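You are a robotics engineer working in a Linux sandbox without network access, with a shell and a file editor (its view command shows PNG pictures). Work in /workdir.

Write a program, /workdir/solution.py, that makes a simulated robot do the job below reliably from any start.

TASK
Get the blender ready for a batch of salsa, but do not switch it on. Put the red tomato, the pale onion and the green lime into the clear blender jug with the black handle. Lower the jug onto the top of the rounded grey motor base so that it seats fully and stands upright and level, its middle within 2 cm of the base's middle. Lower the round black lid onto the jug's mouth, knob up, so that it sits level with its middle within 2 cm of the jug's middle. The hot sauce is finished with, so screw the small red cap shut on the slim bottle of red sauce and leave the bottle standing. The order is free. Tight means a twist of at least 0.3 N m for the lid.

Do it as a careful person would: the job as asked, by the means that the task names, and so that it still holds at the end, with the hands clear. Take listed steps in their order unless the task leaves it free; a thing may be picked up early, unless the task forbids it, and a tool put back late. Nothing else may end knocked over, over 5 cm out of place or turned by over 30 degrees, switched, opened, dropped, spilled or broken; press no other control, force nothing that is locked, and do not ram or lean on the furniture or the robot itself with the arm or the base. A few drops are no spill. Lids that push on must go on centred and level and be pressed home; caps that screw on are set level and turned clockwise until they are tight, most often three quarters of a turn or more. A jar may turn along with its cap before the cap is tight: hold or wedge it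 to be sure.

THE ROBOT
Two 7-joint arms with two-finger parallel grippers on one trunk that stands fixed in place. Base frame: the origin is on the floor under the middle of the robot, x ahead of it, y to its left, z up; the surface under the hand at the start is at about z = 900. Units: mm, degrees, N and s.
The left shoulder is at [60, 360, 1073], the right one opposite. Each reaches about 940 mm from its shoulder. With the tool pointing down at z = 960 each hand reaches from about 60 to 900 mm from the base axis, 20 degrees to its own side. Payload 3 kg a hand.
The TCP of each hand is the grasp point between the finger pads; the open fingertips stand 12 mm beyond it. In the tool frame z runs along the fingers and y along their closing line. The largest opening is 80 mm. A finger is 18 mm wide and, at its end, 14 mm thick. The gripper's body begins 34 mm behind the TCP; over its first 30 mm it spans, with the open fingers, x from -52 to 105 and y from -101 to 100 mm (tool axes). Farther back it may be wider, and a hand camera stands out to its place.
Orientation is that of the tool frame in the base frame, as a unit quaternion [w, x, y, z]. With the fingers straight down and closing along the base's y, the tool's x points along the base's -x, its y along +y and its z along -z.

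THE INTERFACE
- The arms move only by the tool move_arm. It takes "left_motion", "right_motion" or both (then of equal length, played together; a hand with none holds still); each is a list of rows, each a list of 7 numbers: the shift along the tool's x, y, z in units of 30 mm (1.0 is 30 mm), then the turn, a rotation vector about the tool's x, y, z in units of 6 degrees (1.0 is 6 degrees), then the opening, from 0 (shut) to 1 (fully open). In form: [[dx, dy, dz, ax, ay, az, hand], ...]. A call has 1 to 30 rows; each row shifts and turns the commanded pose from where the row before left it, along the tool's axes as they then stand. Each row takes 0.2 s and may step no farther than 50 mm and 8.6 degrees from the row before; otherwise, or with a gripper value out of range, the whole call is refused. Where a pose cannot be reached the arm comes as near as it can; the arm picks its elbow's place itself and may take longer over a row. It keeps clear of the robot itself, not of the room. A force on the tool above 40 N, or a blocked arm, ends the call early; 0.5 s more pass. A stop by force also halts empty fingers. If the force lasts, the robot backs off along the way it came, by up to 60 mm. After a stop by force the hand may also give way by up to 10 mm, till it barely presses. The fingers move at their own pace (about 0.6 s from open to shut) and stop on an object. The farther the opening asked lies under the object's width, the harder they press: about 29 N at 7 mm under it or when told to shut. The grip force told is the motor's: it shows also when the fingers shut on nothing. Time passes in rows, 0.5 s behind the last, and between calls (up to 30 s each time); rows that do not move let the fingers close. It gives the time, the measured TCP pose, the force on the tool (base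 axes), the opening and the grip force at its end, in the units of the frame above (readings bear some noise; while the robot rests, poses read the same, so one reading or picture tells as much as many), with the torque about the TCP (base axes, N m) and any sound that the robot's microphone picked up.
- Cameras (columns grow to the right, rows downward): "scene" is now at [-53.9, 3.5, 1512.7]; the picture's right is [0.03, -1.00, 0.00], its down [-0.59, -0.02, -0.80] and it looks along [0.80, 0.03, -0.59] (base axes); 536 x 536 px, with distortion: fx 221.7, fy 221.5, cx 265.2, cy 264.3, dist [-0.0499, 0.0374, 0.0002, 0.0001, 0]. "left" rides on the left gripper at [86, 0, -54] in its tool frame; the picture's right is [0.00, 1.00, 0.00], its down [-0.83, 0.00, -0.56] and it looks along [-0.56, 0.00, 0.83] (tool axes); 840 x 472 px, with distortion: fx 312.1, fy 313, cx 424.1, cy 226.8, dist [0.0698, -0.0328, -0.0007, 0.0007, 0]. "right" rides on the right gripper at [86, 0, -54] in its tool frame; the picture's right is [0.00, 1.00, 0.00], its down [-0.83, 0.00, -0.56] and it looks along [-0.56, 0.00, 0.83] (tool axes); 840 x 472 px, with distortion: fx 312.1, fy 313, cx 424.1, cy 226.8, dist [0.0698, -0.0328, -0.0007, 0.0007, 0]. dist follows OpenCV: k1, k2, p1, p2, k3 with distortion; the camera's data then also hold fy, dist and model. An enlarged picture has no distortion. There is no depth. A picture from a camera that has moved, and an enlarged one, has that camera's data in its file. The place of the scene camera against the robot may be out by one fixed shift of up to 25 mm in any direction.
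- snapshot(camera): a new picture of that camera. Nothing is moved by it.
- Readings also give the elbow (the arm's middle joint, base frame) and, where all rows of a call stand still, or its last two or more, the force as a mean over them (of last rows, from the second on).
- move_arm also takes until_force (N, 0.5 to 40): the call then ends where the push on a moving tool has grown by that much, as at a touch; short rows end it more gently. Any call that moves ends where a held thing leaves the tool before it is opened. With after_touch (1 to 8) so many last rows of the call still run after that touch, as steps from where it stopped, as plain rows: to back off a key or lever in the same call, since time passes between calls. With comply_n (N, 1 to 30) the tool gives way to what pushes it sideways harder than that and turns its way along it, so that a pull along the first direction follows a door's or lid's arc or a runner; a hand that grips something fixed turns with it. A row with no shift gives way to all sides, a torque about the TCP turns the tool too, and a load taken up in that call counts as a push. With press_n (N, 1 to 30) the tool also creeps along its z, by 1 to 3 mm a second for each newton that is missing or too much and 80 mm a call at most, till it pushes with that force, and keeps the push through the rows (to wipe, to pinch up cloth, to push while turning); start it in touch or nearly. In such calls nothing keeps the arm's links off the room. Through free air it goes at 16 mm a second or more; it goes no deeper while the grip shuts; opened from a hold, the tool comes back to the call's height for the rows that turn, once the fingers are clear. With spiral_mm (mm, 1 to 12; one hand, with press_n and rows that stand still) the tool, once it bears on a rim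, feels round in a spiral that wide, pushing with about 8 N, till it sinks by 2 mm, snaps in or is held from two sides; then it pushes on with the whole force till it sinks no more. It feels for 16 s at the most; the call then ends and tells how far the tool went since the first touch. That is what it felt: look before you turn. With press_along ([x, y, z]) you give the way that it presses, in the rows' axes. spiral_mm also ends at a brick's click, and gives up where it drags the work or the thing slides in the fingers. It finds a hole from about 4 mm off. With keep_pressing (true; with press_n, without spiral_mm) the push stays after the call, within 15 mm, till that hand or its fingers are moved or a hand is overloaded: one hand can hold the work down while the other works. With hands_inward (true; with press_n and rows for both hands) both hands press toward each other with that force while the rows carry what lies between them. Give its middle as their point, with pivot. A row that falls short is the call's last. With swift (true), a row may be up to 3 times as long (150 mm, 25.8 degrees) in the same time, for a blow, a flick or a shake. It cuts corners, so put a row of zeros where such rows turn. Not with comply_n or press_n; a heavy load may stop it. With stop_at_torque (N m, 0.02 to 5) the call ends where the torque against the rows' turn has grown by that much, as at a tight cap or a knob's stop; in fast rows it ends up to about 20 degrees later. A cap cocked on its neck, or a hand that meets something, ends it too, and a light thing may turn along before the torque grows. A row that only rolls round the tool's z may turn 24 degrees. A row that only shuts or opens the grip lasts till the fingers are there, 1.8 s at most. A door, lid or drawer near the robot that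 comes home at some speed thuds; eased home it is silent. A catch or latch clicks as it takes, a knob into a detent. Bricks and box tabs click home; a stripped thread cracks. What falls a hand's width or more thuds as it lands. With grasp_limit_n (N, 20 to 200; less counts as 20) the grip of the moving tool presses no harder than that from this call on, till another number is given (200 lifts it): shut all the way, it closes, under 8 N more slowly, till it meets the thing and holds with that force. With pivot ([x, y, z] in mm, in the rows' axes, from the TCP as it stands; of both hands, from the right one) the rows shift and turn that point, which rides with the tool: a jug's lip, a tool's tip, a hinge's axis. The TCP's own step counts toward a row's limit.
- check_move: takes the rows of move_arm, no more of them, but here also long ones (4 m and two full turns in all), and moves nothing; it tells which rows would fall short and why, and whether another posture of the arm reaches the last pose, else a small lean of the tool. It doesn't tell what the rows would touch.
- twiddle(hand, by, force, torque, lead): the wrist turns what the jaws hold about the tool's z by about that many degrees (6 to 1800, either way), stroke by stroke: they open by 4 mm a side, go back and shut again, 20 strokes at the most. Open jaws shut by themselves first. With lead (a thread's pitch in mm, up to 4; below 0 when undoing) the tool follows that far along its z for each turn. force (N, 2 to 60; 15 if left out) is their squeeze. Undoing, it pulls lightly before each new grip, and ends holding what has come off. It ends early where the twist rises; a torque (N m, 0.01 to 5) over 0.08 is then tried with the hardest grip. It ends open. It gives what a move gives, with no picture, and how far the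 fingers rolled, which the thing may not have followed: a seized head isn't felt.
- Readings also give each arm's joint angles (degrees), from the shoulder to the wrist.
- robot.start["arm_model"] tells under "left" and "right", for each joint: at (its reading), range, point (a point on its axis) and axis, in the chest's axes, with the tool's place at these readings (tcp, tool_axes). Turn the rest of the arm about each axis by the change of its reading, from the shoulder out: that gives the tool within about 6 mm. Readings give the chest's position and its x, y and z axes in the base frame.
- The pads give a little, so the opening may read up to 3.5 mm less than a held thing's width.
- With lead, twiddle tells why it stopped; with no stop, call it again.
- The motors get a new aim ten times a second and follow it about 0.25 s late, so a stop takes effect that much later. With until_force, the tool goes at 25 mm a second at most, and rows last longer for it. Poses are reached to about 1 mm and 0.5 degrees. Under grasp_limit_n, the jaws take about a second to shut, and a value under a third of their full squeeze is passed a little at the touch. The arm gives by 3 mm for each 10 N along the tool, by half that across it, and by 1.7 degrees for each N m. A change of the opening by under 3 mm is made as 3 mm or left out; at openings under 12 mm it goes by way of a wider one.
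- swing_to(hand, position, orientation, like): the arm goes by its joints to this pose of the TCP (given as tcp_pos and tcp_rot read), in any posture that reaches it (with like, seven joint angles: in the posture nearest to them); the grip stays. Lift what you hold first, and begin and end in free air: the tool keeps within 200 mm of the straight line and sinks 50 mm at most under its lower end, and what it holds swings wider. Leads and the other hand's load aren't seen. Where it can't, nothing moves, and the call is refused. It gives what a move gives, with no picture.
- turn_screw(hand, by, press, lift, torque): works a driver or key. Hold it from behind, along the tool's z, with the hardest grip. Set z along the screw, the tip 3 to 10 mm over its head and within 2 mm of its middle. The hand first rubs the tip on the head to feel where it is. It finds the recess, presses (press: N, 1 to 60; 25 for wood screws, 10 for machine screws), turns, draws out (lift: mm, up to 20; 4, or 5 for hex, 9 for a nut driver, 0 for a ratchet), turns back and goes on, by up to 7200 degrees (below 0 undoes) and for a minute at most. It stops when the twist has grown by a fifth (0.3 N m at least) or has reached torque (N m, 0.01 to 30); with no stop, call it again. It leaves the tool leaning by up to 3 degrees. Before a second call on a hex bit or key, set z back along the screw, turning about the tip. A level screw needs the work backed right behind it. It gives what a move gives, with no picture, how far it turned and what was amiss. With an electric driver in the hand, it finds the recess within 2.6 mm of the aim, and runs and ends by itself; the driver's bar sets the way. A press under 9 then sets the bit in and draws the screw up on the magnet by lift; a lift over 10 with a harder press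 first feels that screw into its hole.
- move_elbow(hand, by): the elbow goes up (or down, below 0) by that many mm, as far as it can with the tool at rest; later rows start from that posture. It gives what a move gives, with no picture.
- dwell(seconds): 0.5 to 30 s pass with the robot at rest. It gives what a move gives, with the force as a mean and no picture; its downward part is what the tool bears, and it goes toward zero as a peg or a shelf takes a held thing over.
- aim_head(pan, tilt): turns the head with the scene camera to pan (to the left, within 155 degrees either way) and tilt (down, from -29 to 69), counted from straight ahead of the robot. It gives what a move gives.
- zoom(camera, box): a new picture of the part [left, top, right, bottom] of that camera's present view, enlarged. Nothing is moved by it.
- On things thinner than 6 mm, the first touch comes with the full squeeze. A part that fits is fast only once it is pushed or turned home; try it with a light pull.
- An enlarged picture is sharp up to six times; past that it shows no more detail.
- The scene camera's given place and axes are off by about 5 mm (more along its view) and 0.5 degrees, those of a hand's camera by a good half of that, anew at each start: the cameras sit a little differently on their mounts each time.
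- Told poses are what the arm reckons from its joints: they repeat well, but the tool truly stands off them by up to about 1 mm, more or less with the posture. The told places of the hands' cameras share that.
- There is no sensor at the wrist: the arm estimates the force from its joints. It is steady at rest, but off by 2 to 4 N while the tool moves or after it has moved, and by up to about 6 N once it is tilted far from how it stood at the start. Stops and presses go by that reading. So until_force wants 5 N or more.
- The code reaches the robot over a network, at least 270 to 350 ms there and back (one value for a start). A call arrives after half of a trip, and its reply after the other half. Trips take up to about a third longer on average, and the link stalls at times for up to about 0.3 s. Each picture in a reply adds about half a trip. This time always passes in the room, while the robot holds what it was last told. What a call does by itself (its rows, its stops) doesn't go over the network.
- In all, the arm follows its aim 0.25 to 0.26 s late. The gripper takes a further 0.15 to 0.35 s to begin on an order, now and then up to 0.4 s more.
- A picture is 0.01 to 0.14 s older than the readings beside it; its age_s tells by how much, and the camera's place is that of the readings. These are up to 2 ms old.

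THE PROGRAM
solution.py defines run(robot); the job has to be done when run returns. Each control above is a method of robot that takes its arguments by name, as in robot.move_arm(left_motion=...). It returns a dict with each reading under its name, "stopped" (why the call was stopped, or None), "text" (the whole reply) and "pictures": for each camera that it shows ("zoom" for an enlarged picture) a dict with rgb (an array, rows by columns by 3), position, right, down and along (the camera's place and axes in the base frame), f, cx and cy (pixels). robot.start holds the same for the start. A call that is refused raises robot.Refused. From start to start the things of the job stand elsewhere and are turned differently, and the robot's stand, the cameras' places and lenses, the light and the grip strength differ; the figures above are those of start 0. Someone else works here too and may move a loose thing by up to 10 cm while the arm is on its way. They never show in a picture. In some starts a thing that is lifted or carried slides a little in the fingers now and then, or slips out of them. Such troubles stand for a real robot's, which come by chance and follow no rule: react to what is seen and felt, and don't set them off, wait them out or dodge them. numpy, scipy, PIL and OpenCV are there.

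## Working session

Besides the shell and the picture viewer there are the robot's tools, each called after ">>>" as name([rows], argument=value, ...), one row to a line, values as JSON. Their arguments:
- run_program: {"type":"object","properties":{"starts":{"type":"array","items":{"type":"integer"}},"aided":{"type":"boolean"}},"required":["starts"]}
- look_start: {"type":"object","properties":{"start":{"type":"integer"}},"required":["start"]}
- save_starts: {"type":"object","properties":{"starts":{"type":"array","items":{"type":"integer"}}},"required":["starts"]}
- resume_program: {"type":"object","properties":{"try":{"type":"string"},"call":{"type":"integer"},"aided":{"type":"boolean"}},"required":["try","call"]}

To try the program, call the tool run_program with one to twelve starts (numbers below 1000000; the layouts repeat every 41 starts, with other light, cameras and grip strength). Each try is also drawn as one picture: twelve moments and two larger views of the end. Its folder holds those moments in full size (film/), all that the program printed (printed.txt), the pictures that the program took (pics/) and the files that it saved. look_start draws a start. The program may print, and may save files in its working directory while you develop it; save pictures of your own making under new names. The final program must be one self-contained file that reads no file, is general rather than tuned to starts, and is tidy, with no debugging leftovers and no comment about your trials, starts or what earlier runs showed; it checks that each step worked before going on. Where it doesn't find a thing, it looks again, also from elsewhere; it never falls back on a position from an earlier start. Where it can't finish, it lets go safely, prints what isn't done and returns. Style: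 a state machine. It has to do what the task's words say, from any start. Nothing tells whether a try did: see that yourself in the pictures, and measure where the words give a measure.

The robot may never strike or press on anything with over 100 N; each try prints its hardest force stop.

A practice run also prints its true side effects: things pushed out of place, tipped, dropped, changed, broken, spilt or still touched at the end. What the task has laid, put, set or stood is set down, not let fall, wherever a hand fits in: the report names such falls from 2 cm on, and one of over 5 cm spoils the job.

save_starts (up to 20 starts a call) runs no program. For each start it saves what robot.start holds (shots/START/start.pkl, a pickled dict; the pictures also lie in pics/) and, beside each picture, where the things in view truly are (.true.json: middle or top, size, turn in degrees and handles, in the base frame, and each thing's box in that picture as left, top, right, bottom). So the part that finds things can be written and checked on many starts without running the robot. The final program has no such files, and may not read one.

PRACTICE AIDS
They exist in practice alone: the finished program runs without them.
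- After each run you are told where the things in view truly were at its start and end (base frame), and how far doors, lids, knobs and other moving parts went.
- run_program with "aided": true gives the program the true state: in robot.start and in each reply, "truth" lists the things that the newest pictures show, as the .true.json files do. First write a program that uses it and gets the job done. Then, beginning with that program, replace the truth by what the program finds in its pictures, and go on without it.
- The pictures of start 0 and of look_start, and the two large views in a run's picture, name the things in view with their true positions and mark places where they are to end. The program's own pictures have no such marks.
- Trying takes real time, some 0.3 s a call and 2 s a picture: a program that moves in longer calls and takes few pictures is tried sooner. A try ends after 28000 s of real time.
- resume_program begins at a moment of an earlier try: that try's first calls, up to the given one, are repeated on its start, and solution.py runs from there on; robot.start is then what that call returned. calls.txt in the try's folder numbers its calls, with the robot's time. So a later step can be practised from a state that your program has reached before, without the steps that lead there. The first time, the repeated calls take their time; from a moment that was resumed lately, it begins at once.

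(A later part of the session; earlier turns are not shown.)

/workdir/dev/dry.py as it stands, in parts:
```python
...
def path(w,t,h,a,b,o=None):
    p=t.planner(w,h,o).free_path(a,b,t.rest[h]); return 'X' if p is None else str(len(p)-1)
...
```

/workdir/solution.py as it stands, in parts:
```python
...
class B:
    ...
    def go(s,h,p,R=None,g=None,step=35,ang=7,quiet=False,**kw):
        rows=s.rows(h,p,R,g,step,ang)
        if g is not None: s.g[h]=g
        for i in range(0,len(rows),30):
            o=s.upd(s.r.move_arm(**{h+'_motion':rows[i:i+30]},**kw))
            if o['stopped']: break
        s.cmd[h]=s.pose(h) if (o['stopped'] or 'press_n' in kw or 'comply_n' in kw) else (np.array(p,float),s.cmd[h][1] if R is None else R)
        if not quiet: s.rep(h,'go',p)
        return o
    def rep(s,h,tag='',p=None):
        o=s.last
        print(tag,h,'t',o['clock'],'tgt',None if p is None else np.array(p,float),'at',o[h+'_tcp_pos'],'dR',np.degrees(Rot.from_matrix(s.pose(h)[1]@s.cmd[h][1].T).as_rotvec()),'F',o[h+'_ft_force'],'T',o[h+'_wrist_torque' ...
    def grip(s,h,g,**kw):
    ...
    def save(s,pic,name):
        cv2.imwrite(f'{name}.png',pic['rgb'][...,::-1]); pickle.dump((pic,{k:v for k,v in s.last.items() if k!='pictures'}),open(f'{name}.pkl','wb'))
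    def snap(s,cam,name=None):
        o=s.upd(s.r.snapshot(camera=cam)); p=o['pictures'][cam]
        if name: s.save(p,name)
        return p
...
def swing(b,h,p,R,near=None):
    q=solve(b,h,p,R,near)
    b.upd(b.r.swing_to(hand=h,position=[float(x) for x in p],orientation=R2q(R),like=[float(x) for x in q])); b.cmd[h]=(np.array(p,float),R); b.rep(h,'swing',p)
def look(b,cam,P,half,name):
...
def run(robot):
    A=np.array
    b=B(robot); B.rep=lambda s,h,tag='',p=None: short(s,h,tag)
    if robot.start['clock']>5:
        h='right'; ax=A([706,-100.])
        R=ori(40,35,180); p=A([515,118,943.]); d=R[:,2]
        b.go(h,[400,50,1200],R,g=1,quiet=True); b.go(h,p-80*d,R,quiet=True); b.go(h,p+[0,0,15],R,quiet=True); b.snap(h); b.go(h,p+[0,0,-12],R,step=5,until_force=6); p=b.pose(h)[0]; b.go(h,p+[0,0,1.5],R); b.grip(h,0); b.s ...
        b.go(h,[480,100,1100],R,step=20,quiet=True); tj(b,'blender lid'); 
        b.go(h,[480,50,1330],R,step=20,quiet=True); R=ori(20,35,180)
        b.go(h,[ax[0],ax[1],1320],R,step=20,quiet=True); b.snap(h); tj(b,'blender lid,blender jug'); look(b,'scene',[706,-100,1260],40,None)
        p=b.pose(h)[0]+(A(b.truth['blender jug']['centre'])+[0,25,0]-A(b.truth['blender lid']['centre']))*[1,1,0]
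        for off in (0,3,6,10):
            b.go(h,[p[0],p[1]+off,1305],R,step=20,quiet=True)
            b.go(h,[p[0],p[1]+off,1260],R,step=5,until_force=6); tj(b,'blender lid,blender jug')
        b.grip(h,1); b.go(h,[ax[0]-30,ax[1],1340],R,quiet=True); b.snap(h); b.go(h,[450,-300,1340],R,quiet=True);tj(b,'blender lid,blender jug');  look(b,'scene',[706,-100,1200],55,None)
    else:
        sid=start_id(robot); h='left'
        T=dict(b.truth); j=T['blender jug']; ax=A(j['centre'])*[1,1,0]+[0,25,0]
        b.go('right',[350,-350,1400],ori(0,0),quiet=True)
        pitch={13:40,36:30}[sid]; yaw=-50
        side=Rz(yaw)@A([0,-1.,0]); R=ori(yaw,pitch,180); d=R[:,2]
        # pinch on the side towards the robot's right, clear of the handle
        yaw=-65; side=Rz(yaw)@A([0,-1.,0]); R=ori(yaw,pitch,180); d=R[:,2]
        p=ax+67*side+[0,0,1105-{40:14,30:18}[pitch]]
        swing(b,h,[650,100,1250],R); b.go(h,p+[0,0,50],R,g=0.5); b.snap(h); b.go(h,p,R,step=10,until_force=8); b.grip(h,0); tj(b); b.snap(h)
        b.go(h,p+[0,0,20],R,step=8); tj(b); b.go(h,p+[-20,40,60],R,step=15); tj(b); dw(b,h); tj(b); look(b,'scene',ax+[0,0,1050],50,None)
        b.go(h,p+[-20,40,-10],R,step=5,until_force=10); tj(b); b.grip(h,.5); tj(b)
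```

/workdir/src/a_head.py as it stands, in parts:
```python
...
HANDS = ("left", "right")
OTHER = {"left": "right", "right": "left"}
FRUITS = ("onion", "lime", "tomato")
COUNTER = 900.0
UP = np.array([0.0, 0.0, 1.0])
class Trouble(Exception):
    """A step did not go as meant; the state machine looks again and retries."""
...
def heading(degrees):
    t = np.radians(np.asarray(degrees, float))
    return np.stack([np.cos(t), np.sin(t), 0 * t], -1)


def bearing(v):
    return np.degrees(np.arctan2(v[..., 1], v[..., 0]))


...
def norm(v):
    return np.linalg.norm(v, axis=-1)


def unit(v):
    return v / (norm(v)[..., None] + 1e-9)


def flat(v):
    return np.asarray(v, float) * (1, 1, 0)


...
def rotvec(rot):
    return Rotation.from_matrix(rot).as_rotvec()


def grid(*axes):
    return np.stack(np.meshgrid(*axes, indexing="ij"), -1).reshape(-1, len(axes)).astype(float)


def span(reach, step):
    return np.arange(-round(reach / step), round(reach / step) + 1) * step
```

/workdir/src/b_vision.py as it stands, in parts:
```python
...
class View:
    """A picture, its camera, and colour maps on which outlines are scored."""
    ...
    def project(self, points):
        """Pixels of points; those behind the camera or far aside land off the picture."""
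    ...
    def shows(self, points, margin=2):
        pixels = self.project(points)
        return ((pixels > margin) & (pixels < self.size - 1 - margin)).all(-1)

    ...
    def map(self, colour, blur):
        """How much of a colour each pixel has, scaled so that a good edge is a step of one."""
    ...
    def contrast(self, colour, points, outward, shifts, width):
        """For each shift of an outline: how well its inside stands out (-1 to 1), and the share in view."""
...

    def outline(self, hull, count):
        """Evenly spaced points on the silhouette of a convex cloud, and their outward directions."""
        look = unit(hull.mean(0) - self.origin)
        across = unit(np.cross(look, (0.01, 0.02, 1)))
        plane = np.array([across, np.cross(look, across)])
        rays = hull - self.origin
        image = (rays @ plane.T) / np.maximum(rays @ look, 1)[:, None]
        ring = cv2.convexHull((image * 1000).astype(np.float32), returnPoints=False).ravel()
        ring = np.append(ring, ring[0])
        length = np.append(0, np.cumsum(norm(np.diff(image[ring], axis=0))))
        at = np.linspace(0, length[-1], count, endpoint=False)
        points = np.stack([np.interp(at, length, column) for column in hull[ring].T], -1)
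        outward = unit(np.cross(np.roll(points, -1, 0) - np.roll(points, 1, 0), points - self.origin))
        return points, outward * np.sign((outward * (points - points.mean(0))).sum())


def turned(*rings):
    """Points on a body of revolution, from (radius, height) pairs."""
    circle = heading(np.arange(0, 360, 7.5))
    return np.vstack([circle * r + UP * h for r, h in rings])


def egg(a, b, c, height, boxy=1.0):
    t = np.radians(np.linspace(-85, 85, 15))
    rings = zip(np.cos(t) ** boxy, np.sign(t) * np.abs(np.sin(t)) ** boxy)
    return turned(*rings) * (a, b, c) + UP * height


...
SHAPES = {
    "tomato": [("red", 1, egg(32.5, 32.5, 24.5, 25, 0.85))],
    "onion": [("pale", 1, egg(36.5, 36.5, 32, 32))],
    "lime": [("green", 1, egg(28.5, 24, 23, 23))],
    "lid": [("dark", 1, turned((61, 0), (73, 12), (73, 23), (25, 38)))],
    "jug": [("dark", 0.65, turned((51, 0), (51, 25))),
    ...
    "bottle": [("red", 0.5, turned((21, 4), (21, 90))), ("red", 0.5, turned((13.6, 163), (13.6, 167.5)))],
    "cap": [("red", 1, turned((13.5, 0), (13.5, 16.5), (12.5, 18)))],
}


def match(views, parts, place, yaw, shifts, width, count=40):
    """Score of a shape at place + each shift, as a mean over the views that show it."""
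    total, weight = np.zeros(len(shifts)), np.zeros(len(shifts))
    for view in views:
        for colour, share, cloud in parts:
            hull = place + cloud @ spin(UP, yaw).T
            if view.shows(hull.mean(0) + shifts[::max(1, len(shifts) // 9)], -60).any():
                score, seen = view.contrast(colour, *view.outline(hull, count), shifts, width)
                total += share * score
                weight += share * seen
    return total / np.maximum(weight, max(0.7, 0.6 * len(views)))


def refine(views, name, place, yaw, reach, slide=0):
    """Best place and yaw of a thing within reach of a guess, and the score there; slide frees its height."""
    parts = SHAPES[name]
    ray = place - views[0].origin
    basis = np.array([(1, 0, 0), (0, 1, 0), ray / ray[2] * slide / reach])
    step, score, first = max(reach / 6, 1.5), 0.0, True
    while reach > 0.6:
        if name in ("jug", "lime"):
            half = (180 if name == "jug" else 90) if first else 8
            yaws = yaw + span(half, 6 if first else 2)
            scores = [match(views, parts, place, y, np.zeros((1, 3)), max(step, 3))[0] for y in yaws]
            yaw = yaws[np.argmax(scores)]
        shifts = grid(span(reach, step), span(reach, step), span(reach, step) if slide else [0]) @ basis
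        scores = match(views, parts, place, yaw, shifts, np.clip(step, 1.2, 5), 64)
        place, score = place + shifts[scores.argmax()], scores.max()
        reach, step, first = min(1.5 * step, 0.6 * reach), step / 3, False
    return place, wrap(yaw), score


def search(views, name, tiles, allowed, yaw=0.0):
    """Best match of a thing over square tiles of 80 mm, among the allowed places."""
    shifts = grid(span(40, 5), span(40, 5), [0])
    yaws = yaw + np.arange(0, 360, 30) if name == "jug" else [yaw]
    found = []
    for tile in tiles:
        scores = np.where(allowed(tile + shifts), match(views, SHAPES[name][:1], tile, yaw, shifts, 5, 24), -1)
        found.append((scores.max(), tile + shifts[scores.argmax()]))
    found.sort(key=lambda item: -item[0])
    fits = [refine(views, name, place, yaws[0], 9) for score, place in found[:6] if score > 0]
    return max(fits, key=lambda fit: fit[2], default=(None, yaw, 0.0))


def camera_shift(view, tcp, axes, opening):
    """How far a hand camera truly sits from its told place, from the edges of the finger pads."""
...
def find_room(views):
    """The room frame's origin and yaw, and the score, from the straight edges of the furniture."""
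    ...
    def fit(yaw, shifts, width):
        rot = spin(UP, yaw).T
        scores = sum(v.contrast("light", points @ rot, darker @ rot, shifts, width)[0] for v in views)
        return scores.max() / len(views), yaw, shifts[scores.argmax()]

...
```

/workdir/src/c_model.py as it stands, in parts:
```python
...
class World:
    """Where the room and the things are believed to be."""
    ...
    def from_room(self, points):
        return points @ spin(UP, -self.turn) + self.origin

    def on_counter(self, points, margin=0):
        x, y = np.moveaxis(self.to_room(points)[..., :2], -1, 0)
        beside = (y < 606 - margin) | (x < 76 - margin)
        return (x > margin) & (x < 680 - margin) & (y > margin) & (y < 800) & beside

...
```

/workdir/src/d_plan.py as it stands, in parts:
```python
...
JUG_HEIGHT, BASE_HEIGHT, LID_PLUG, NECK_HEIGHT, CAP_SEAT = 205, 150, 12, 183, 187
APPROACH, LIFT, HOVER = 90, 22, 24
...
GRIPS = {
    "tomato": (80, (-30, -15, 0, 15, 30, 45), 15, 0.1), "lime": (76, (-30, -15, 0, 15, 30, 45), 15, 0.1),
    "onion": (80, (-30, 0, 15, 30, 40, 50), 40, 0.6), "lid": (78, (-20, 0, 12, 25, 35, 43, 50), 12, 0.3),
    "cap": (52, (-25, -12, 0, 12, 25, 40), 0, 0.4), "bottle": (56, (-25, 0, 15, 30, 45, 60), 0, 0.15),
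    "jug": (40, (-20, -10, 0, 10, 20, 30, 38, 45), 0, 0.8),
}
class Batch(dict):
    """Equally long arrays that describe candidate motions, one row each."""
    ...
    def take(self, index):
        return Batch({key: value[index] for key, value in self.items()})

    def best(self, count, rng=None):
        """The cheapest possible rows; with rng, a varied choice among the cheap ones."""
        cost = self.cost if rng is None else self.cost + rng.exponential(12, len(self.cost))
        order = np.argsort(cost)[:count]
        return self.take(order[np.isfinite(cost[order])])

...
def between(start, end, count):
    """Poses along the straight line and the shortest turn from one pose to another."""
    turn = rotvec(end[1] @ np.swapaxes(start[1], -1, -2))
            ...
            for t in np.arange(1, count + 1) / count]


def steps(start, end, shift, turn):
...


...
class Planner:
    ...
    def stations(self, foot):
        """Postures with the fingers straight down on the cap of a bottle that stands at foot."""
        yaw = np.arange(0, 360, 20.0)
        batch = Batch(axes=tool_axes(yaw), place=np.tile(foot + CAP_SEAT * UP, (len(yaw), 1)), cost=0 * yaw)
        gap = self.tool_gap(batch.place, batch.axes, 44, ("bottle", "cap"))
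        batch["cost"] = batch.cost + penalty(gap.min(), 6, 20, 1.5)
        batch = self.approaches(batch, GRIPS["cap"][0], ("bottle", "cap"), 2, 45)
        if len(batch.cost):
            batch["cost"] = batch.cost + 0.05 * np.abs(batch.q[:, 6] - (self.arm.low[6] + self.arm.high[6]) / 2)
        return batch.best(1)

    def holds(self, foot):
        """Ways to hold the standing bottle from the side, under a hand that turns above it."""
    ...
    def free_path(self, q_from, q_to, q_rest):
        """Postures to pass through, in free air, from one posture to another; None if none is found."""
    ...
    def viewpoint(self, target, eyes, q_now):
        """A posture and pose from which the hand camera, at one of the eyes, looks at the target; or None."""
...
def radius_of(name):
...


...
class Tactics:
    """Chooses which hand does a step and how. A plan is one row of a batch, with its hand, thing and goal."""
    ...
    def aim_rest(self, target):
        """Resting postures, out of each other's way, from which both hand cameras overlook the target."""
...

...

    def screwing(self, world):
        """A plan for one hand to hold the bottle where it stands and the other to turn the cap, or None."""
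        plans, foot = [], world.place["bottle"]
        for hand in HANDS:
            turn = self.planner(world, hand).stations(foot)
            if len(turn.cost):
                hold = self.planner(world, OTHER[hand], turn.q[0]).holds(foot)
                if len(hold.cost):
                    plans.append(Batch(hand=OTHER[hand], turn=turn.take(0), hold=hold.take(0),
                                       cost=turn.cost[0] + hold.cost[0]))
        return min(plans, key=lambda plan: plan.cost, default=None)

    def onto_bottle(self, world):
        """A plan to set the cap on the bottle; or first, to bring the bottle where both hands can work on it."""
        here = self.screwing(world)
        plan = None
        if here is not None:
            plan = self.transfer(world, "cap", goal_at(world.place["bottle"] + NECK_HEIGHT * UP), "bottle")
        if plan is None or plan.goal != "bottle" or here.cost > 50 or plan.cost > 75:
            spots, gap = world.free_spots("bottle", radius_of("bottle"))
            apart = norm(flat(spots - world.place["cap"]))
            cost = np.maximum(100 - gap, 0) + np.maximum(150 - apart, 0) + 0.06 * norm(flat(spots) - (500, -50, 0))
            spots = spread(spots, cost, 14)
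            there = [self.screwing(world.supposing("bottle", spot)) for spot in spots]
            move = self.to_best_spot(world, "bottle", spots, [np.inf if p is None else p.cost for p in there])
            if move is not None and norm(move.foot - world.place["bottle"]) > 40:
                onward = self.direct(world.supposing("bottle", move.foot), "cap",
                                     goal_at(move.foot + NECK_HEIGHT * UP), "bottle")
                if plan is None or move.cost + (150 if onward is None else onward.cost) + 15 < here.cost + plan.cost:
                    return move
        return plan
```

```bash
cd /workdir; python3 - <<'E'
s=open('src/b_vision.py').read()
s=s.replace('''    def outline(self, hull, count):''','''    def drain(self, hull):
        """Takes the colour out of the silhouette of a known thing, so that it passes for no other."""
        if self.shows(hull.mean(0), -60):
            mask = cv2.fillConvexPoly(np.zeros(self.log.shape[:2], np.uint8),
                                      cv2.convexHull(self.project(hull).round().astype(np.int32)), 1) > 0
            self.log[mask] = self.log[mask].mean(1, keepdims=True) + self.cast
            self._maps = {}

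    def outline(self, hull, count):''')
s=s.replace('''    "cap": [("red", 1, turned((13.5, 0), (13.5, 16.5), (12.5, 18)))],
}
''','''    "neck": [("red", 1, turned((13.6, 163), (13.6, 167.5)))],
    "cap": [("red", 1, turned((13.3, 0), (13.3, 16), (12, 18)))],
    "cap top": [("red", 1, turned((13.3, 0), (13.3, 16), (12, 18)))],
}
RED_HULLS = {"tomato": egg(36, 36, 28, 25), "bottle": turned((26, 0), (26, 120), (17, 170))}
''')
s=s.replace('''def match(views, parts, place, yaw, shifts, width, count=40):''','''def match(views, name, place, yaw, shifts, width, count=40, parts=2):''')
s=s.replace('''        for colour, share, cloud in parts:''','''        for colour, share, cloud in SHAPES[name][:parts]:''')
s=s.replace('''                score, seen = view.contrast(colour, *view.outline(hull, count), shifts, width)
''','''                points, outward = view.outline(hull, count)
                used = points[:, 2] > place[2] + (3 if name == "cap top" else -3)
                score, seen = view.contrast(colour, points[used], outward[used], shifts, width)
''')
s=s.replace("    parts = SHAPES[name]\n    ray","    ray").replace("match(views, parts, place","match(views, name, place")
s=s.replace("match(views, SHAPES[name][:1], tile, yaw, shifts, 5, 24)","match(views, name, tile, 0, shifts, 5, 24, 1)")
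s=s.replace("def search(views, name, tiles, allowed, yaw=0.0):","def search(views, name, tiles, allowed):")
s=s.replace('''    yaws = yaw + np.arange(0, 360, 30) if name == "jug" else [yaw]
''','').replace("refine(views, name, place, yaws[0], 9)","refine(views, name, place, 0.0, 9)").replace("default=(None, yaw, 0.0)","default=(None, 0.0, 0.0)")
open('src/b_vision.py','w').write(s)

s=open('src/d_plan.py').read()
s=s.replace('''        return batch.best(1)

    def holds''','''        return batch.best(3, self.rng)

    def holds''')
a=s.index("    def screwing("); b=s.index("    def onto_bottle(")
s=s[:a]+'''    def screwing(self, world, tries=1):
        """A plan for one hand to hold the bottle where it stands and the other to turn the cap, or None."""
        plans, foot = [], world.place["bottle"]
        for hand in HANDS * tries:
            turns = self.planner(world, OTHER[hand]).stations(foot)
            for turn in map(turns.take, range(len(turns.cost))):
                hold = self.planner(world, hand, turn.q).holds(foot)
                if len(hold.cost):
                    plans.append(Batch(hold.take(0), hand=hand, name="bottle", goal="held", turn=turn,
                                       cost=turn.cost + hold.cost[0]))
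                    break
        return min(plans, key=lambda plan: plan.cost, default=None)

'''+s[b:]
open('src/d_plan.py','w').write(s)
E
cat > src/e_job.py <<'E'


# ---------------------------------------------------------------- the robot

class Body:
    """The robot's controls, in poses and postures instead of rows."""

    def __init__(self, robot):
        self.robot, self.now = robot, robot.start
        self.asked = dict.fromkeys(HANDS, 80.0)
        self.shift, self.cast = {}, {}

    def call(self, control, **arguments):
        """Runs a control and tells why it stopped, if it did."""
        try:
            self.now = getattr(self.robot, control)(**arguments)
        except self.robot.Refused as refusal:
            raise Trouble(f"{control} was refused: {refusal}") from None
        return self.now.get("stopped")

    def read(self, hand, reading):
        return np.array(self.now[f"{hand}_{reading}"], float)

    def pose(self, hand):
        return self.read(hand, "tcp_pos"), Rotation.from_quat(np.roll(self.read(hand, "tcp_rot"), -1)).as_matrix()

    def posture(self, hand):
        return self.read(hand, "joint angles")

    def calibrate(self, hand):
        """Finds how the hand camera sits on its mount from the present picture, and gives that view."""
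        picture = self.now["pictures"][hand]
        view = View(picture)
        shift, score = camera_shift(view, *self.pose(hand), self.read(hand, "opening"))
        self.shift[hand], self.cast[hand] = shift * (score > 0.45), view.cast
        return View(picture, self.shift[hand], self.cast[hand])

    def view(self, hand):
        self.call("snapshot", camera=hand)
        return View(self.now["pictures"][hand], self.shift[hand], self.cast[hand])

    def grip(self, hand, opening):
        self.asked[hand] = opening
        self.call("move_arm", **{hand + "_motion": [[0, 0, 0, 0, 0, 0, opening / 80]] * 2})

    def move(self, hand, pose, pace=22, touch=None):
        """A straight move, pace mm to a row. With touch (N), tells whether it ended at a touch."""
        at, rows = self.pose(hand), []
        for place, axes in between(at, pose, min(steps(at, pose, pace, 5), 30)):
            rows.append([*((place - at[0]) @ at[1] / 30), *(np.degrees(rotvec(at[1].T @ axes)) / 6), self.asked[hand] / 80])
            at = place, axes
        options = {"until_force": touch} if touch else {}
        stopped = self.call("move_arm", **{hand + "_motion": np.round(rows, 4).tolist()}, **options)
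        if stopped and touch and "as much as was asked" in stopped:
            return True
        if stopped:
            raise Trouble(stopped)
        if steps(self.pose(hand), pose, 6, 3) > 1:
            raise Trouble(f"the {hand} hand fell short of its pose")
        return False

    def swing(self, hand, arm, route):
        """Goes by the joints through a list of postures, in short stages."""
        for start, end in zip(route, route[1:]):
            stages = int(np.abs((end - start) * (1, 1, 1, 1, 0.7, 0.7, 0.3)).max() // 45) + 1
            for q in np.linspace(start, end, stages + 1)[1:]:
                place, axes = arm.pose(q[None])
                stopped = self.call("swing_to", hand=hand, position=place[0].tolist(), like=q.tolist(),
                                    orientation=np.roll(Rotation.from_matrix(axes[0]).as_quat(), 1).tolist())
                if stopped or np.abs(self.posture(hand) - q).max() > 25:
                    raise Trouble(stopped or f"the {hand} arm took another posture")


# ---------------------------------------------------------------- the job

STEPS = {
    "jug": "the jug is not on the motor base", "onion": "the onion is not in the jug",
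    "lime": "the lime is not in the jug", "tomato": "the tomato is not in the jug",
    "lid": "the lid is not on the jug", "cap": "the cap is not on the bottle", "screw": "the cap is not screwed tight",
}
MOST_TRIES = 7

# For each thing: the least outline score to know it where it is expected, and to trust a find elsewhere.
SCORES = {"tomato": (0.3, 0.45), "lime": (0.3, 0.45), "onion": (0.25, 0.35), "lid": (0.28, 0.4),
          "jug": (0.25, 0.38), "base": (0.35, 0.5), "bottle": (0.15, 0.22), "cap": (0.28, 0.38)}

# For each thing: the opening asked to hold it, and the least and the most that the opening then reads.
HOLDS = {"tomato": (61.5, 54, 68), "lime": (40, 41, 62), "onion": (64, 64.5, 78), "lid": (0, 42, 56),
         "cap": (0, 20, 31), "bottle": (0, 16, 50), "jug": (0, 1.2, 10)}

# Things that drop into a mouth: how deep, and how far apart to try when they land on its rim.
SEATS = {"lid": (LID_PLUG, 4.5), "cap": (11, 1.6)}


def rings_of_tries(count):
    """Offsets on a honeycomb of unit pitch, nearest first."""
    offsets = grid(span(3, 1), span(3, 1)) @ [(1, 0, 0), (0.5, 0.866, 0)]
    return offsets[np.lexsort((bearing(offsets), norm(offsets).round(2)))[:count]]


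class Job:
    """The state machine. Each state is a method that returns the name of the next one."""

    def __init__(self, robot):
        self.body, self.world, self.tactics = Body(robot), World(), Tactics(robot.start)
        self.done, self.tries, self.lost = set(), Counter(), set(SCORES)
        self.step = self.plan = self.in_hand = None
        self.trail, self.backs, self.views = [], {}, []

    def run(self):
        state = "orient"
        while state != "end":
            try:
                state = getattr(self, state)()
            except Trouble as trouble:
                print(f"{state}: {trouble}")
                self.tries["recover"] += 1
                state = "recover" if self.tries["recover"] < 40 else "give_up"

    # ---- states

    def orient(self):
        """Calibrates the hand cameras and finds the counter."""
        views = [self.body.calibrate(hand) for hand in HANDS]
        self.world.origin, self.world.turn, _ = find_room(views)
        self.tactics.aim_rest(np.array([620.0, 0, COUNTER]))
        for hand in HANDS:
            self.body.swing(hand, self.tactics.arms[hand], [self.body.posture(hand), self.tactics.rest[hand]])
        self.views = views + [self.body.view(hand) for hand in HANDS]
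        self.world.origin, self.world.turn, _ = find_room(self.views)
        self.tactics.aim_rest(self.world.from_room(np.array([250, 300, COUNTER])))
        return "survey"

    def survey(self):
        """With both hands at rest, checks where the things are; looks from elsewhere for any that are lost."""
        self.rest_hands()
        views, self.views = self.views or [self.body.view(hand) for hand in HANDS], []
        self.find_things(views, SCORES)
        targets = [self.world.place[name] for name in self.lost if name in self.world.place]
        targets += list(self.world.from_room(np.array([(330, 90, 900), (330, 380, 900), (120, 430, 900), (120, 130, 900.0)])))
        for target in targets:
            if self.lost:
                self.find_things(self.look_at(target), self.lost.copy())
        for name in self.lost:
            print(f"The {name} is nowhere to be seen.")
            self.world.place.pop(name, None)
        self.lost.clear()
        self.rest_hands()
        return "choose"

    def choose(self):
        """Plans the first open step that can be done now."""
        steps_left = [step for step in STEPS if step not in self.done and self.tries[step] < MOST_TRIES]
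        for step in steps_left:
            if step == "lid" and steps_left[0] != "lid":
                continue
            self.step, self.plan = step, self.plan_step(step) or self.plan_step(step)
            if self.plan:
                self.tries[step] += 1
                return "reach"
        if not steps_left:
            return "report"
        self.tries[steps_left[0]] += 3
        self.lost = set(SCORES) - set(self.world.place) - self.done
        return "survey"

    def reach(self):
        """Brings the open fingers round the thing, looking at it on the way."""
        plan, hand = self.plan, self.plan.hand
        self.travel(hand, plan.q_before)
        self.approach(hand, plan, plan.name, 72 if plan.goal == "held" else GRIPS[plan.name][0])
        return "grasp"

    def grasp(self):
        plan, body = self.plan, self.body
        body.grip(plan.hand, HOLDS[plan.name][0])
        if plan.name == "tomato" and body.read(plan.hand, "grip_force") < 2:
            body.grip(plan.hand, HOLDS["tomato"][0] - 3.2)
        self.check_hold()
        if plan.goal == "held":
            return "screw"
        self.in_hand, self.trail = (np.eye(3), -plan.offset @ plan.axes), [body.pose(plan.hand)]
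        return "carry"

    def carry(self):
        plan = self.plan
        for i, place in enumerate(plan.path):
            pose = place, plan.axes if i < 2 else plan.end_axes
            if i == 0 or steps(self.body.pose(plan.hand), self.corrected(pose), 2, 1) > 1:
                self.body.move(plan.hand, self.corrected(pose), 8 if i == 0 else 20)
                self.trail.append(self.body.pose(plan.hand))
                self.check_hold()
                self.steady(pose)
            if i == 0 and plan.goal == "base":
                self.check_base()
        return "seat" if plan.name in SEATS and plan.goal != "counter" else "lower"

    def lower(self):
        """Sets the thing down, or holds a fruit as deep in the jug's mouth as the hand fits."""
        plan = self.plan
        into_jug = plan.goal == "jug"
        pose = self.corrected((plan.end - (0 if into_jug else 8) * UP, plan.end_axes))
        touched = self.body.move(plan.hand, pose, 3.5, touch=10 if plan.name == "jug" else 6)
        short = self.body.pose(plan.hand)[0][2] - pose[0][2]
        if (into_jug and touched) or short > 22:
            raise Trouble(f"the {plan.name} met something on the way down")
        self.check_hold()
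        return "release"

    def seat(self):
        """Lowers the lid or the cap into its mouth; where it lands on the rim, tries a little beside."""
        plan, body = self.plan, self.body
        depth, pitch = SEATS[plan.name]
        if plan.name == "cap":
            self.aim_at_neck()
        for offset in pitch * rings_of_tries(19):
            body.move(plan.hand, self.corrected((plan.end + offset + 5 * UP, plan.end_axes)), 8)
            pose = self.corrected((plan.end + offset - (depth + 7) * UP, plan.end_axes))
            touched = body.move(plan.hand, pose, 2.5, touch=6)
            sunk = depth + 7 - (body.pose(plan.hand)[0][2] - pose[0][2])
            self.check_hold()
            if touched and sunk > 0.6 * depth:
                plan["foot"] = plan.foot + offset - depth * UP
                return "release"
            body.move(plan.hand, self.corrected((plan.end + offset + 5 * UP, plan.end_axes)), 8)
            if not touched:
                break
        raise Trouble(f"the {plan.name} did not find its seat")

    def release(self):
        """Lets go, draws back and sees whether the thing stands as it should."""
        plan, world = self.plan, self.world
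        self.in_hand = None
        self.backs[plan.hand] = GRIPS[plan.name][0], 60
        self.back_off(plan.hand)
        if plan.name in FRUITS and plan.goal == "jug":
            del world.place[plan.name]
            self.done.add(plan.name)
            self.body.view(plan.hand)
            return "survey"
        world.place[plan.name], world.yaw[plan.name] = plan.foot, world.yaw[plan.name] + plan.turn
        self.sight(plan.hand, plan.name, 20)
        if plan.goal != "counter":
            if norm(flat(world.place[plan.name] - world.place[plan.goal])) > 12:
                raise Trouble(f"the {plan.name} is off the middle of the {plan.goal}")
            self.done.add(plan.name)
        return "survey"

    def screw(self):
        """With the bottle held, the other hand turns the cap till it is tight."""
        hand, body = OTHER[self.plan.hand], self.body
        self.travel(hand, self.plan.turn.q_before)
        self.approach(hand, self.plan.turn, "cap", 50)
        rolled, stopped = 0, None
        while rolled < 1400 and not stopped:
            stopped = body.call("twiddle", hand=hand, by=540, force=20, torque=0.45, lead=3.5)
            rolled += abs(body.now.get("fingers rolled", 540))
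        body.asked[hand] = 50
        if "twist" not in (stopped or ""):
            self.done.discard("cap")
            raise Trouble(f"the cap did not come tight ({stopped})")
        self.back_off(hand)
        self.sight(hand, "cap", 8)
        self.done.add("screw")
        self.travel(hand, self.tactics.rest[hand])
        self.back_off(self.plan.hand)
        return "survey"

    def recover(self):
        """Puts back what is still held, the way it came, and frees both hands."""
        plan = self.plan
        if self.in_hand is not None:
            self.in_hand, self.backs[plan.hand] = None, (GRIPS[plan.name][0], 60)
            self.lost.add(plan.name)
            if self.holding():
                for pose in self.trail[:0:-1]:
                    self.body.move(plan.hand, pose, 20)
                self.body.move(plan.hand, self.trail[0], 3.5, touch=8)
        for hand in reversed(list(self.backs)):
            self.back_off(hand)
            self.travel(hand, self.tactics.rest[hand])
        return "survey"

    def give_up(self):
        for hand in HANDS:
            try:
                self.body.grip(hand, 80)
            except Trouble as trouble:
                print(trouble)
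        return "report"

    def report(self):
        missing = [text for step, text in STEPS.items() if step not in self.done]
        print("Not done: " + "; ".join(missing) + "." if missing else "The blender is ready and the sauce is shut.")
        return "end"

    # ---- looking

    def find_things(self, views, names):
        """Brings the beliefs about the named things up to date, as far as the views show them."""
        world = self.world
        for name in SCORES:
            if name in names and not (name in FRUITS and name in self.done):
                known, (seen, found) = world.place.get(name), SCORES[name]
                if known is not None:
                    place, yaw, score = max((refine([view], name, known, world.yaw[name], 7) for view in views),
                                            key=lambda fit: fit[2])
                    if score > seen and name not in self.lost or score > found:
                        if norm(place - known) > 6:
                            world.place[name], world.yaw[name] = place, yaw
                        self.lost.discard(name)
                    elif name not in self.done:
                        self.search_for(views, name, None if name in self.lost else known)
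                else:
                    self.search_for(views, name, None)
            hull = RED_HULLS.get(name)
            for view in views if hull is not None else ():
                if name in world.place:
                    view.drain(world.place[name] + hull)
                elif name in self.done and "jug" in world.place:
                    view.drain(world.place["jug"] + turned((55, 20), (66, JUG_HEIGHT)))

    def search_for(self, views, name, near):
        """Searches the free part of the counter, or only that around a place."""
        world = self.world
        tiles = world.from_room(grid(np.arange(40, 640, 80), np.arange(40, 720, 80), [COUNTER]))
        others = [(world.place[other], radius_of(other) + radius_of(name) - 22)
                  for other in world.place if other != name and other not in self.lost]

        def allowed(places):
            free = world.on_counter(places, 10) & (near is None or norm(flat(places - near)) < 125)
            for place, distance in others:
                free &= norm(flat(places - place)) > distance
            return free

        place, yaw, score = search(views, name, tiles if near is None else tiles[norm(flat(tiles - near)) < 180], allowed)
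        if score > SCORES[name][1]:
            world.place[name], world.yaw[name] = place, yaw
            self.lost.discard(name)

    def look_at(self, target):
        """A view of a place on the counter from nearly above it, by the hand that gets there more easily."""
        toward = unit(flat(-target))
        eyes = np.array([flat(target) + back * toward + z * UP for back in (30, 120, 220) for z in (1330, 1420)])
        self.rest_hands()
        options = [(hand, self.tactics.planner(self.world, hand).viewpoint(target, eyes, self.tactics.rest[hand]))
                   for hand in HANDS]
        hand, pose = min(options, key=lambda option: np.inf if option[1] is None else option[1].cost)
        if pose is not None:
            self.travel(hand, pose.q)
        return [self.body.view(hand)]

    def sight(self, hand, name, reach):
        """Measures a thing from close by; gives how far that is from where it was believed to be."""
        world = self.world
        known = world.place[name]
        place, yaw, score = refine([self.body.view(hand)], "cap top" if name == "cap" else name, known, world.yaw[name], reach)
        if score < SCORES[name][0] or norm(place - known) > reach:
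            self.lost.add(name)
            raise Trouble(f"the {name} is not where it was expected")
        world.place[name], world.yaw[name] = place, yaw
        return place - known

    def check_base(self):
        known = self.world.place["base"]
        self.find_things([self.body.view(OTHER[self.plan.hand])], ["base"])
        if norm(self.world.place["base"] - known) > 10:
            raise Trouble("the motor base has moved")

    def aim_at_neck(self):
        plan, world = self.plan, self.world
        place, _, score = refine([self.body.view(plan.hand)], "neck", world.place["bottle"], 0, 7)
        if score < 0.25:
            self.lost.add("bottle")
            raise Trouble("the bottle is not where it was expected")
        shift = flat(place - plan.foot)
        world.place["bottle"] = place
        plan.update(end=plan.end + shift, foot=plan.foot + shift)

    # ---- handling

    def plan_step(self, step):
        world, tactics = self.world, self.tactics
        needs = {"jug": ("jug", "base"), "cap": ("cap", "bottle"), "screw": ("cap", "bottle")}.get(step, (step, "jug"))
        if not all(name in world.place for name in needs):
            return None
        if step == "screw":
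            return tactics.screwing(world, 3) if "cap" in self.done else None
        if step in FRUITS:
            return tactics.into_jug(world, step)
        return {"jug": tactics.onto_base, "lid": tactics.onto_jug, "cap": tactics.onto_bottle}[step](world)

    def travel(self, hand, q):
        """Moves an arm through free air to a posture."""
        planner = self.tactics.planner(self.world, hand, self.body.posture(OTHER[hand]))
        for _ in range(6):
            route = planner.free_path(self.body.posture(hand), q, self.tactics.rest[hand])
            if route is not None:
                return self.body.swing(hand, planner.arm, route)
        raise Trouble(f"no free way for the {hand} arm")

    def rest_hands(self):
        for hand, q in self.tactics.rest.items():
            if np.abs(self.body.posture(hand) - q).max() > 12:
                self.travel(hand, q)
            if self.body.asked[hand] < 80:
                self.body.grip(hand, 80)

    def approach(self, hand, plan, name, opening):
        """Goes in along the fingers, in stages, and aims anew at each by what the hand's camera sees."""
        start = self.world.place[name]
        self.body.grip(hand, opening)
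        place = plan.place
        for distance in (30, 0):
            self.sight(hand, name, 12)
            shift = self.world.place[name] - start
            if norm(shift) > 12:
                raise Trouble(f"the {name} has moved")
            plan["place"] = place + shift
            self.backs[hand] = opening, APPROACH - distance
            if self.body.move(hand, (plan.place - distance * plan.axes[:, 2], plan.axes), 5, touch=9):
                if norm(self.body.pose(hand)[0] - plan.place) > 4:
                    raise Trouble(f"the hand met something on its way to the {name}")
        if norm(self.sight(hand, name, 12)) > 7:
            raise Trouble(f"the {name} has moved")
        if "path" in plan:
            plan.path[0] += shift

    def back_off(self, hand):
        """Opens the fingers and draws them back along themselves."""
        opening, distance = self.backs.pop(hand)
        self.body.grip(hand, opening)
        place, axes = self.body.pose(hand)
        self.body.move(hand, (place - distance * axes[:, 2], axes), 10)

    def holding(self):
        hand, (_, least, most) = self.plan.hand, HOLDS[self.plan.name]
        return least < self.body.read(hand, "opening") < most and self.body.read(hand, "grip_force") > 1

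    def check_hold(self):
        if not self.holding():
            raise Trouble(f"the {self.plan.name} is not in the hand")

    def corrected(self, pose):
        """The pose that puts the held thing where this planned pose would, given how it now sits in the fingers."""
        (place, axes), (tilt, foot) = pose, self.in_hand
        return place + axes @ (-self.plan.offset @ self.plan.axes - tilt @ foot), axes @ tilt

    def steady(self, pose):
        """Sees how the jug, the lid or the cap hangs in the fingers, and makes up for any sag or slide."""
        plan = self.plan
        if plan.name not in ("jug", "lid", "cap"):
            return
        place, axes = self.body.pose(plan.hand)
        tilt, foot = self.in_hand
        yaw = self.world.yaw[plan.name] + bearing(axes[:, 1]) - bearing(plan.axes[:, 1])
        reach, slide = {"jug": (24, 22), "lid": (9, 8), "cap": (5, 5)}[plan.name]
        seen, _, score = refine([self.body.view(plan.hand)], plan.name, place + axes @ foot, yaw, reach, slide)
        if score < SCORES[plan.name][0]:
            return
        foot = (seen - place) @ axes
        if plan.name == "jug":
            mouth = (JUG_HEIGHT * UP - plan.offset) @ plan.axes
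            tilt = Rotation.align_vectors([UP @ plan.axes], [unit(mouth - foot)])[0].as_matrix()
        self.in_hand = tilt, foot
        if steps((place, axes), self.corrected(pose), 2.5, 1) > 1:
            self.body.move(plan.hand, self.corrected(pose), 8)


def run(robot):
    Job(robot).run()
E
cat > dev/debug_tail.py <<'E'


# ======== practice-only logging
import json, time, os
np.set_printoptions(precision=1, suppress=True, linewidth=220)
_N={'tomato':'tomato','onion':'onion','lime':'lime','lid':'blender lid','jug':'blender jug','base':'blender','bottle':'hot sauce bottle','cap':'lid','cap top':'lid','neck':'hot sauce bottle'}
_log=open('log.txt','w'); _T={}; _n=[0]; _shots={}; _clock=[0]
def L(*a): print(f'{_n[0]:3d} {_clock[0]:6.1f}',*a,file=_log,flush=True)
def _tp(n):
    t=_T.get(_N[n])
    if t is None: return None
    p=np.array(t['centre'],float)
    if n=='jug': p=p-25*heading(t['yaw'])
    p[2]=t['foot_top_z'][0]; return p
_call=Body.call
def _c(self,control,**a):
    _n[0]+=1
    try: r=_call(self,control,**a)
    except Trouble as e: L('REFUSED',e); raise
    _clock[0]=self.now['clock']
    if control=='snapshot':
        _T.clear()
        for t in self.now.get('truth') or []: _T[t['name']]=t
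        h=a['camera']; _shots[_n[0]]=dict(hand=h,shift=list(map(float,self.shift[h])),cast=list(map(float,self.cast[h])),truth=dict(_T),pos=self.now[h+'_tcp_pos'],rot=self.now[h+'_tcp_rot'],opening=self.now[h+'_opening'])
        json.dump(_shots,open('shots.json','w'))
    else:
        h=a.get('hand') or ('left' if 'left_motion' in a else 'right')
        L('   ',control,h,self.read(h,'tcp_pos'),'op',self.read(h,'opening'),'gf',self.read(h,'grip_force'),'F',self.read(h,'ft_force'),'q',self.posture(h).round().astype(int),('dq %.0f'%np.abs(self.posture(h)-a['like']).max()) if 'like' in a else '',(r or '')[:110], {k:v for k,v in self.now.items() if k in('fingers rolled','strokes')} or '',[l for l in self.now['text'].split('\n') if not l.startswith(('left','right','clock','chest','head','stopped'))] or '')
    return r
Body.call=_c
_refine=refine; _quiet=[0]
def refine(views,name,place,yaw,reach,slide=0):
    r=_refine(views,name,place,yaw,reach,slide)
    if not _quiet[0]:
        t=_tp(name); L('  SEE',name,'slide' if slide else '','%.2f'%r[2],'at',r[0],'moved',r[0]-place,'err',None if t is None else r[0]-t,'tilt',_T.get(_N[name],{}).get('tilt'))
    return r
_ft=Job.find_things
def _f(self,views,names):
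    _quiet[0]=1; _ft(self,views,names); _quiet[0]=0
    L('  FOUND',' '.join(f'{n}{(self.world.place[n]-_tp(n)).round().astype(int)}' if _tp(n) is not None else f'{n}@{self.world.place[n].round().astype(int)}' for n in self.world.place),'lost',self.lost)
Job.find_things=_f
_search=search
def search(views,name,tiles,allowed):
    r=_search(views,name,tiles,allowed); t=_tp(name); L('  SEARCH',name,len(views),'%.2f'%r[2],r[0],'true',t); return r
def _wrap(name):
    f=getattr(Job,name)
    def g(self):
        t0=time.process_time(); L(name.upper())
        try: r=f(self)
        except Trouble as e: L('TROUBLE',name,e); raise
        if name=='orient': L('room',self.world.origin,self.world.turn,self.body.shift)
        if name=='choose' and r=='reach':
            p=self.plan; L('PLAN',self.step,p.name,'->',p.goal,p.hand,'cost %.0f'%p.cost,'lean',p.get('lean'),'place',p.place,'end',p.get('end'),'cpu %.0f'%(time.process_time()-t0))
        return r
    setattr(Job,name,g)
for _s in 'orient survey choose reach grasp carry lower seat release screw recover give_up report'.split(): _wrap(_s)
E
cat > dev/build.sh <<'E'
#!/bin/bash
cd /workdir; cat src/a_head.py src/b_vision.py src/c_model.py src/d_plan.py src/e_job.py > solution.py
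[ "$1" = final ] || cat dev/debug_tail.py >> solution.py
python3 -m py_compile solution.py && wc -l solution.py
E
chmod +x dev/build.sh; dev/build.sh; cat /tmp/c.txt | tail -10
```

```text
1424 solution.py
29 rest 60 60 jug:l12/0[11] oni:r30/40[21] lim:l33/-15[21] tom:r31/0[11] lid:r22/12[21] bot>:r33/0[12] cap:r40/-25[11] SCREW-NONE 37s
30 rest 60 60 jug:l26/10[12] oni:l36/40[21] lim:r42/45[11] tom:r33/15[11] lid:r23/25[22] bot>:r23/15[11] cap:r26/0[11] hold:r9[12] 48s
31 rest 60 60 jug:l25/-10[31] oni:r31/40[21] lim:r75/45[21] tom:r37/-15[22] lid:r17/12[21] cap:r35/-25[11] hold:r17[12] 84s
32 rest 60 60 jug>:l128/0[21] jug:l68/38[11] oni:l73/40[12] lim:l86/0[12] tom:l75/45[12] lid:l79/50[12] cap:l30/-12[11] hold:r7[21] 110s
33 rest 60 60 jug:r54/30[11] oni:r41/30[11] lim>:l103/45[12] lim:r48/15[11] tom:r40/15[11] lid:r33/43[12] cap:r29/25[11] hold:l25[11] 44s
34 rest 60 60 jug:l53/38[11] oni:r42/40[21] lim:r48/15[11] tom:r40/15[11] lid:r48/50[12] cap:r37/40[11] hold:l29[21] 27s
35 rest 60 60 jug:r50/30[11] oni:r47/30[11] lim:r73/30[11] tom:r43/15[11] lid:r33/43[11] bot>:r13/0[11] cap:r33/-25[11] hold:r9[11] 35s
36 rest 60 60 jug:l42/30[11] oni:r39/15[21] lim:r41/-15[11] tom:r34/0[11] lid:r39/-20[21] bot>:r11/0[11] cap:r24/0[11] hold:r10[12] 32s
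37 rest 60 60 jug:r61/45[11] oni:r40/30[21] lim:r57/30[11] tom:r37/-15[11] lid:r54/50[21] cap:r33/-25[11] hold:r10[11] 19s
38 rest 60 60 jug:l21/-10[11] oni:r38/15[21] lim:r34/-15[11] tom:r35/30[11] lid:r14/12[21] bot>:r54/45[11] cap:r37/-12[11] hold:r10[21] 38s
```

>>> run_program(starts=[0,4], aided=true)

```text
start 0: the program crashed; ended at 10 s after 3 calls; force stops 0; side effects: none; picture: runs/016_start0/film.png
truly, at the start (base frame, mm): tomato middle [522.0, -209.0, 925.0], turned 128.0 degrees; blender jug middle [663.0, 152.0, 1003.0], turned -90.0 degrees; onion middle [499.0, 9.0, 939.0], turned -109.0 degrees; lime middle [491.0, -109.0, 923.0], turned -28.0 degrees; blender middle [706.0, -102.0, 975.0], turned -101.0 degrees; blender lid middle [495.0, 204.0, 919.0], turned 97.0 degrees; hot sauce bottle middle [815.0, -246.0, 991.0], turned 56.0 degrees; microwave time dial middle [483.0, 362.0, 1057.0], turned to 0.0 degrees (shut 0.0, open 330.0)
truly, at the end (base frame, mm): tomato middle [522.0, -209.0, 925.0], turned 128.0 degrees; blender jug middle [663.0, 152.0, 1003.0], turned -90.0 degrees; onion middle [499.0, 9.0, 939.0], turned -109.0 degrees; lime middle [491.0, -109.0, 923.0], turned -28.0 degrees; blender middle [706.0, -102.0, 975.0], turned -101.0 degrees; blender lid middle [495.0, 204.0, 919.0], turned 97.0 degrees; hot sauce bottle middle [815.0, -246.0, 991.0], turned 56.0 degrees; microwave time dial middle [483.0, 362.0, 1057.0], turned to 0.0 degrees (shut 0.0, open 330.0)
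truly, parts that move: microwave time dial turns from 0 (shut) to 330 (open) degrees: 0 at the start, 0 to 0 on the way, 0 at the end
Traceback (most recent call last):
  File "solution.py", line 1368, in run
    Job(robot).run()
    ~~~~~~~~~~~~~~^^
  File "solution.py", line 1011, in run
    state = getattr(self, state)()
  File "solution.py", line 1417, in g
    try: r=f(self)
           ~^^^^^^
  File "solution.py", line 1026, in orient
    self.views = views + [self.body.view(hand) for hand in HANDS]
                          ~~~~~~~~~~~~~~^^^^^^
  File "solution.py", line 936, in view
    self.call("snapshot", camera=hand)
    ~~~~~~~~~^^^^^^^^^^^^^^^^^^^^^^^^^
  File "solution.py", line 1388, in _c
    _clock[0]=self.now['clock']
              ~~~~~~~~^^^^^^^^^
KeyError: 'clock'

start 4: the program crashed; ended at 10 s after 3 calls; force stops 0; side effects: none; picture: runs/016_start4/film.png
truly, at the start (base frame, mm): tomato middle [544.0, -231.0, 925.0], turned -29.0 degrees; blender jug middle [633.0, 187.0, 1003.0], turned -90.0 degrees; onion middle [444.0, 58.0, 939.0], turned 157.0 degrees; lime middle [469.0, -58.0, 923.0], turned -149.0 degrees; blender middle [726.0, -57.0, 975.0], turned -82.0 degrees; blender lid middle [454.0, 204.0, 919.0], turned 176.0 degrees; hot sauce bottle middle [565.0, -119.0, 991.0], turned -120.0 degrees; microwave time dial middle [433.0, 362.0, 1057.0], turned to 0.0 degrees (shut 0.0, open 330.0); microwave start button middle [442.0, 340.0, 949.0], slid to -0.0 (shut 0.0, open 2.0); microwave stop button middle [442.0, 384.0, 949.0], slid to -0.0 (shut 0.0, open 2.0); blender speed dial middle [634.0, -69.0, 985.0], turned to 0.0 degrees (shut 0.0, open 120.0); blender drive middle [726.0, -57.0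, 1046.0], turned to -0.0 degrees (shut 0.0, open 180.0)
truly, at the end (base frame, mm): tomato middle [544.0, -231.0, 925.0], turned -29.0 degrees; blender jug middle [633.0, 187.0, 1003.0], turned -90.0 degrees; onion middle [444.0, 58.0, 939.0], turned 157.0 degrees; lime middle [469.0, -58.0, 923.0], turned -149.0 degrees; blender middle [726.0, -57.0, 975.0], turned -82.0 degrees; blender lid middle [454.0, 204.0, 919.0], turned 176.0 degrees; hot sauce bottle middle [565.0, -119.0, 991.0], turned -120.0 degrees; microwave time dial middle [433.0, 362.0, 1057.0], turned to 0.0 degrees (shut 0.0, open 330.0)
truly, parts that move: microwave time dial turns from 0 (shut) to 330 (open) degrees: 0 at the start, 0 to 0 on the way, 0 at the end; microwave start button slides from 0 (shut) to 2 (open) mm: -0 at the start, -0 to -0 on the way, -0 at the end; microwave stop button slides from 0 (shut) to 2 (open) mm: -0 at the start, -0 to -0 on the way, -0 at the end; blender speed dial turns from 0 (shut) to 120 (open) degrees: 0 at the start, 0 to 0 on the way, 0 at the end; blender drive turns from 0 (shut) to 180 (open) degrees: -0 at the start, -0 to -0 on the way, -0 at the end
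Traceback (most recent call last):
  File "solution.py", line 1368, in run
    Job(robot).run()
    ~~~~~~~~~~~~~~^^
  File "solution.py", line 1011, in run
    state = getattr(self, state)()
  File "solution.py", line 1417, in g
    try: r=f(self)
           ~^^^^^^
  File "solution.py", line 1026, in orient
    self.views = views + [self.body.view(hand) for hand in HANDS]
                          ~~~~~~~~~~~~~~^^^^^^
  File "solution.py", line 936, in view
    self.call("snapshot", camera=hand)
    ~~~~~~~~~^^^^^^^^^^^^^^^^^^^^^^^^^
  File "solution.py", line 1388, in _c
    _clock[0]=self.now['clock']
              ~~~~~~~~^^^^^^^^^
KeyError: 'clock'
```

```bash
cd /workdir; python3 - <<'E'
s=open('src/e_job.py').read()
s=s.replace("self.robot, self.now = robot, robot.start\n","self.robot, self.now = robot, dict(robot.start)\n")
s=s.replace("self.now = getattr(self.robot, control)(**arguments)","reply = getattr(self.robot, control)(**arguments)")
s=s.replace('''        return self.now.get("stopped")''','''        self.now.update(reply)
        return reply.get("stopped")''')
open('src/e_job.py','w').write(s)
E
dev/build.sh
```

```text
1425 solution.py
```

>>> run_program(starts=[0], aided=true)

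```text
start 0: the program ran to its end; ended at 704 s after 302 calls; force stops 0; side effects: hot sauce was pushed out of place; picture: runs/017_start0/film.png
truly, at the start (base frame, mm): tomato middle [522.0, -209.0, 925.0], turned 128.0 degrees; blender jug middle [663.0, 152.0, 1003.0], turned -90.0 degrees; onion middle [499.0, 9.0, 939.0], turned -109.0 degrees; lime middle [491.0, -109.0, 923.0], turned -28.0 degrees; blender middle [706.0, -102.0, 975.0], turned -101.0 degrees; blender lid middle [495.0, 204.0, 919.0], turned 97.0 degrees; hot sauce bottle middle [815.0, -246.0, 991.0], turned 56.0 degrees; microwave time dial middle [483.0, 362.0, 1057.0], turned to 0.0 degrees (shut 0.0, open 330.0)
truly, at the end (base frame, mm): tomato middle [649.0, 204.0, 1015.0], turned -8.0 degrees; blender jug middle [662.0, 152.0, 1003.0], turned -90.0 degrees; onion middle [678.0, 187.0, 969.0], turned 57.0 degrees; lime middle [627.0, 163.0, 988.0], turned 60.0 degrees; blender middle [706.0, -102.0, 975.0], turned -101.0 degrees; blender lid middle [660.0, 179.0, 1112.0], turned 84.0 degrees; hot sauce bottle middle [480.0, -211.0, 991.0], turned 52.0 degrees; lid middle [480.0, -211.0, 1077.0], turned 8.0 degrees; microwave time dial middle [483.0, 362.0, 1057.0], turned to 0.0 degrees (shut 0.0, open 330.0)
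truly, parts that move: microwave time dial turns from 0 (shut) to 330 (open) degrees: 0 at the start, 0 to 0 on the way, 0 at the end; blender drive turns from 0 (shut) to 180 (open) degrees: -0 at the start, -0 to -0 on the way, -0 at the end; blender speed dial turns from 0 (shut) to 120 (open) degrees: 0 at the start, 0 to 0 on the way, 0 at the end; microwave start button slides from 0 (shut) to 2 (open) mm: -0 at the start, -0 to -0 on the way, -0 at the end; microwave stop button slides from 0 (shut) to 2 (open) mm: -0 at the start, -0 to -0 on the way, -0 at the end; right steel cupboard sliding door slides from 0 (shut) to 440 (open) mm: 0 at the start, 0 to 0 on the way, 0 at the end; microwave door turns from 0 (shut) to 100 (open) degrees: 0 at the start, 0 to 0 on the way, 0 at the end; microwave turntable turns from 0 (shut) to 90 (open) degrees: 0 at the start, 0 to 0 on the way, 0 at the end
reach: the jug has moved
reach: the jug is not where it was expected
reach: the jug has moved
reach: the jug is not where it was expected
reach: the jug is not where it was expected
reach: the jug is not where it was expected
reach: the jug is not where it was expected
seat: the lid did not find its seat
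Not done: the jug is not on the motor base.
```

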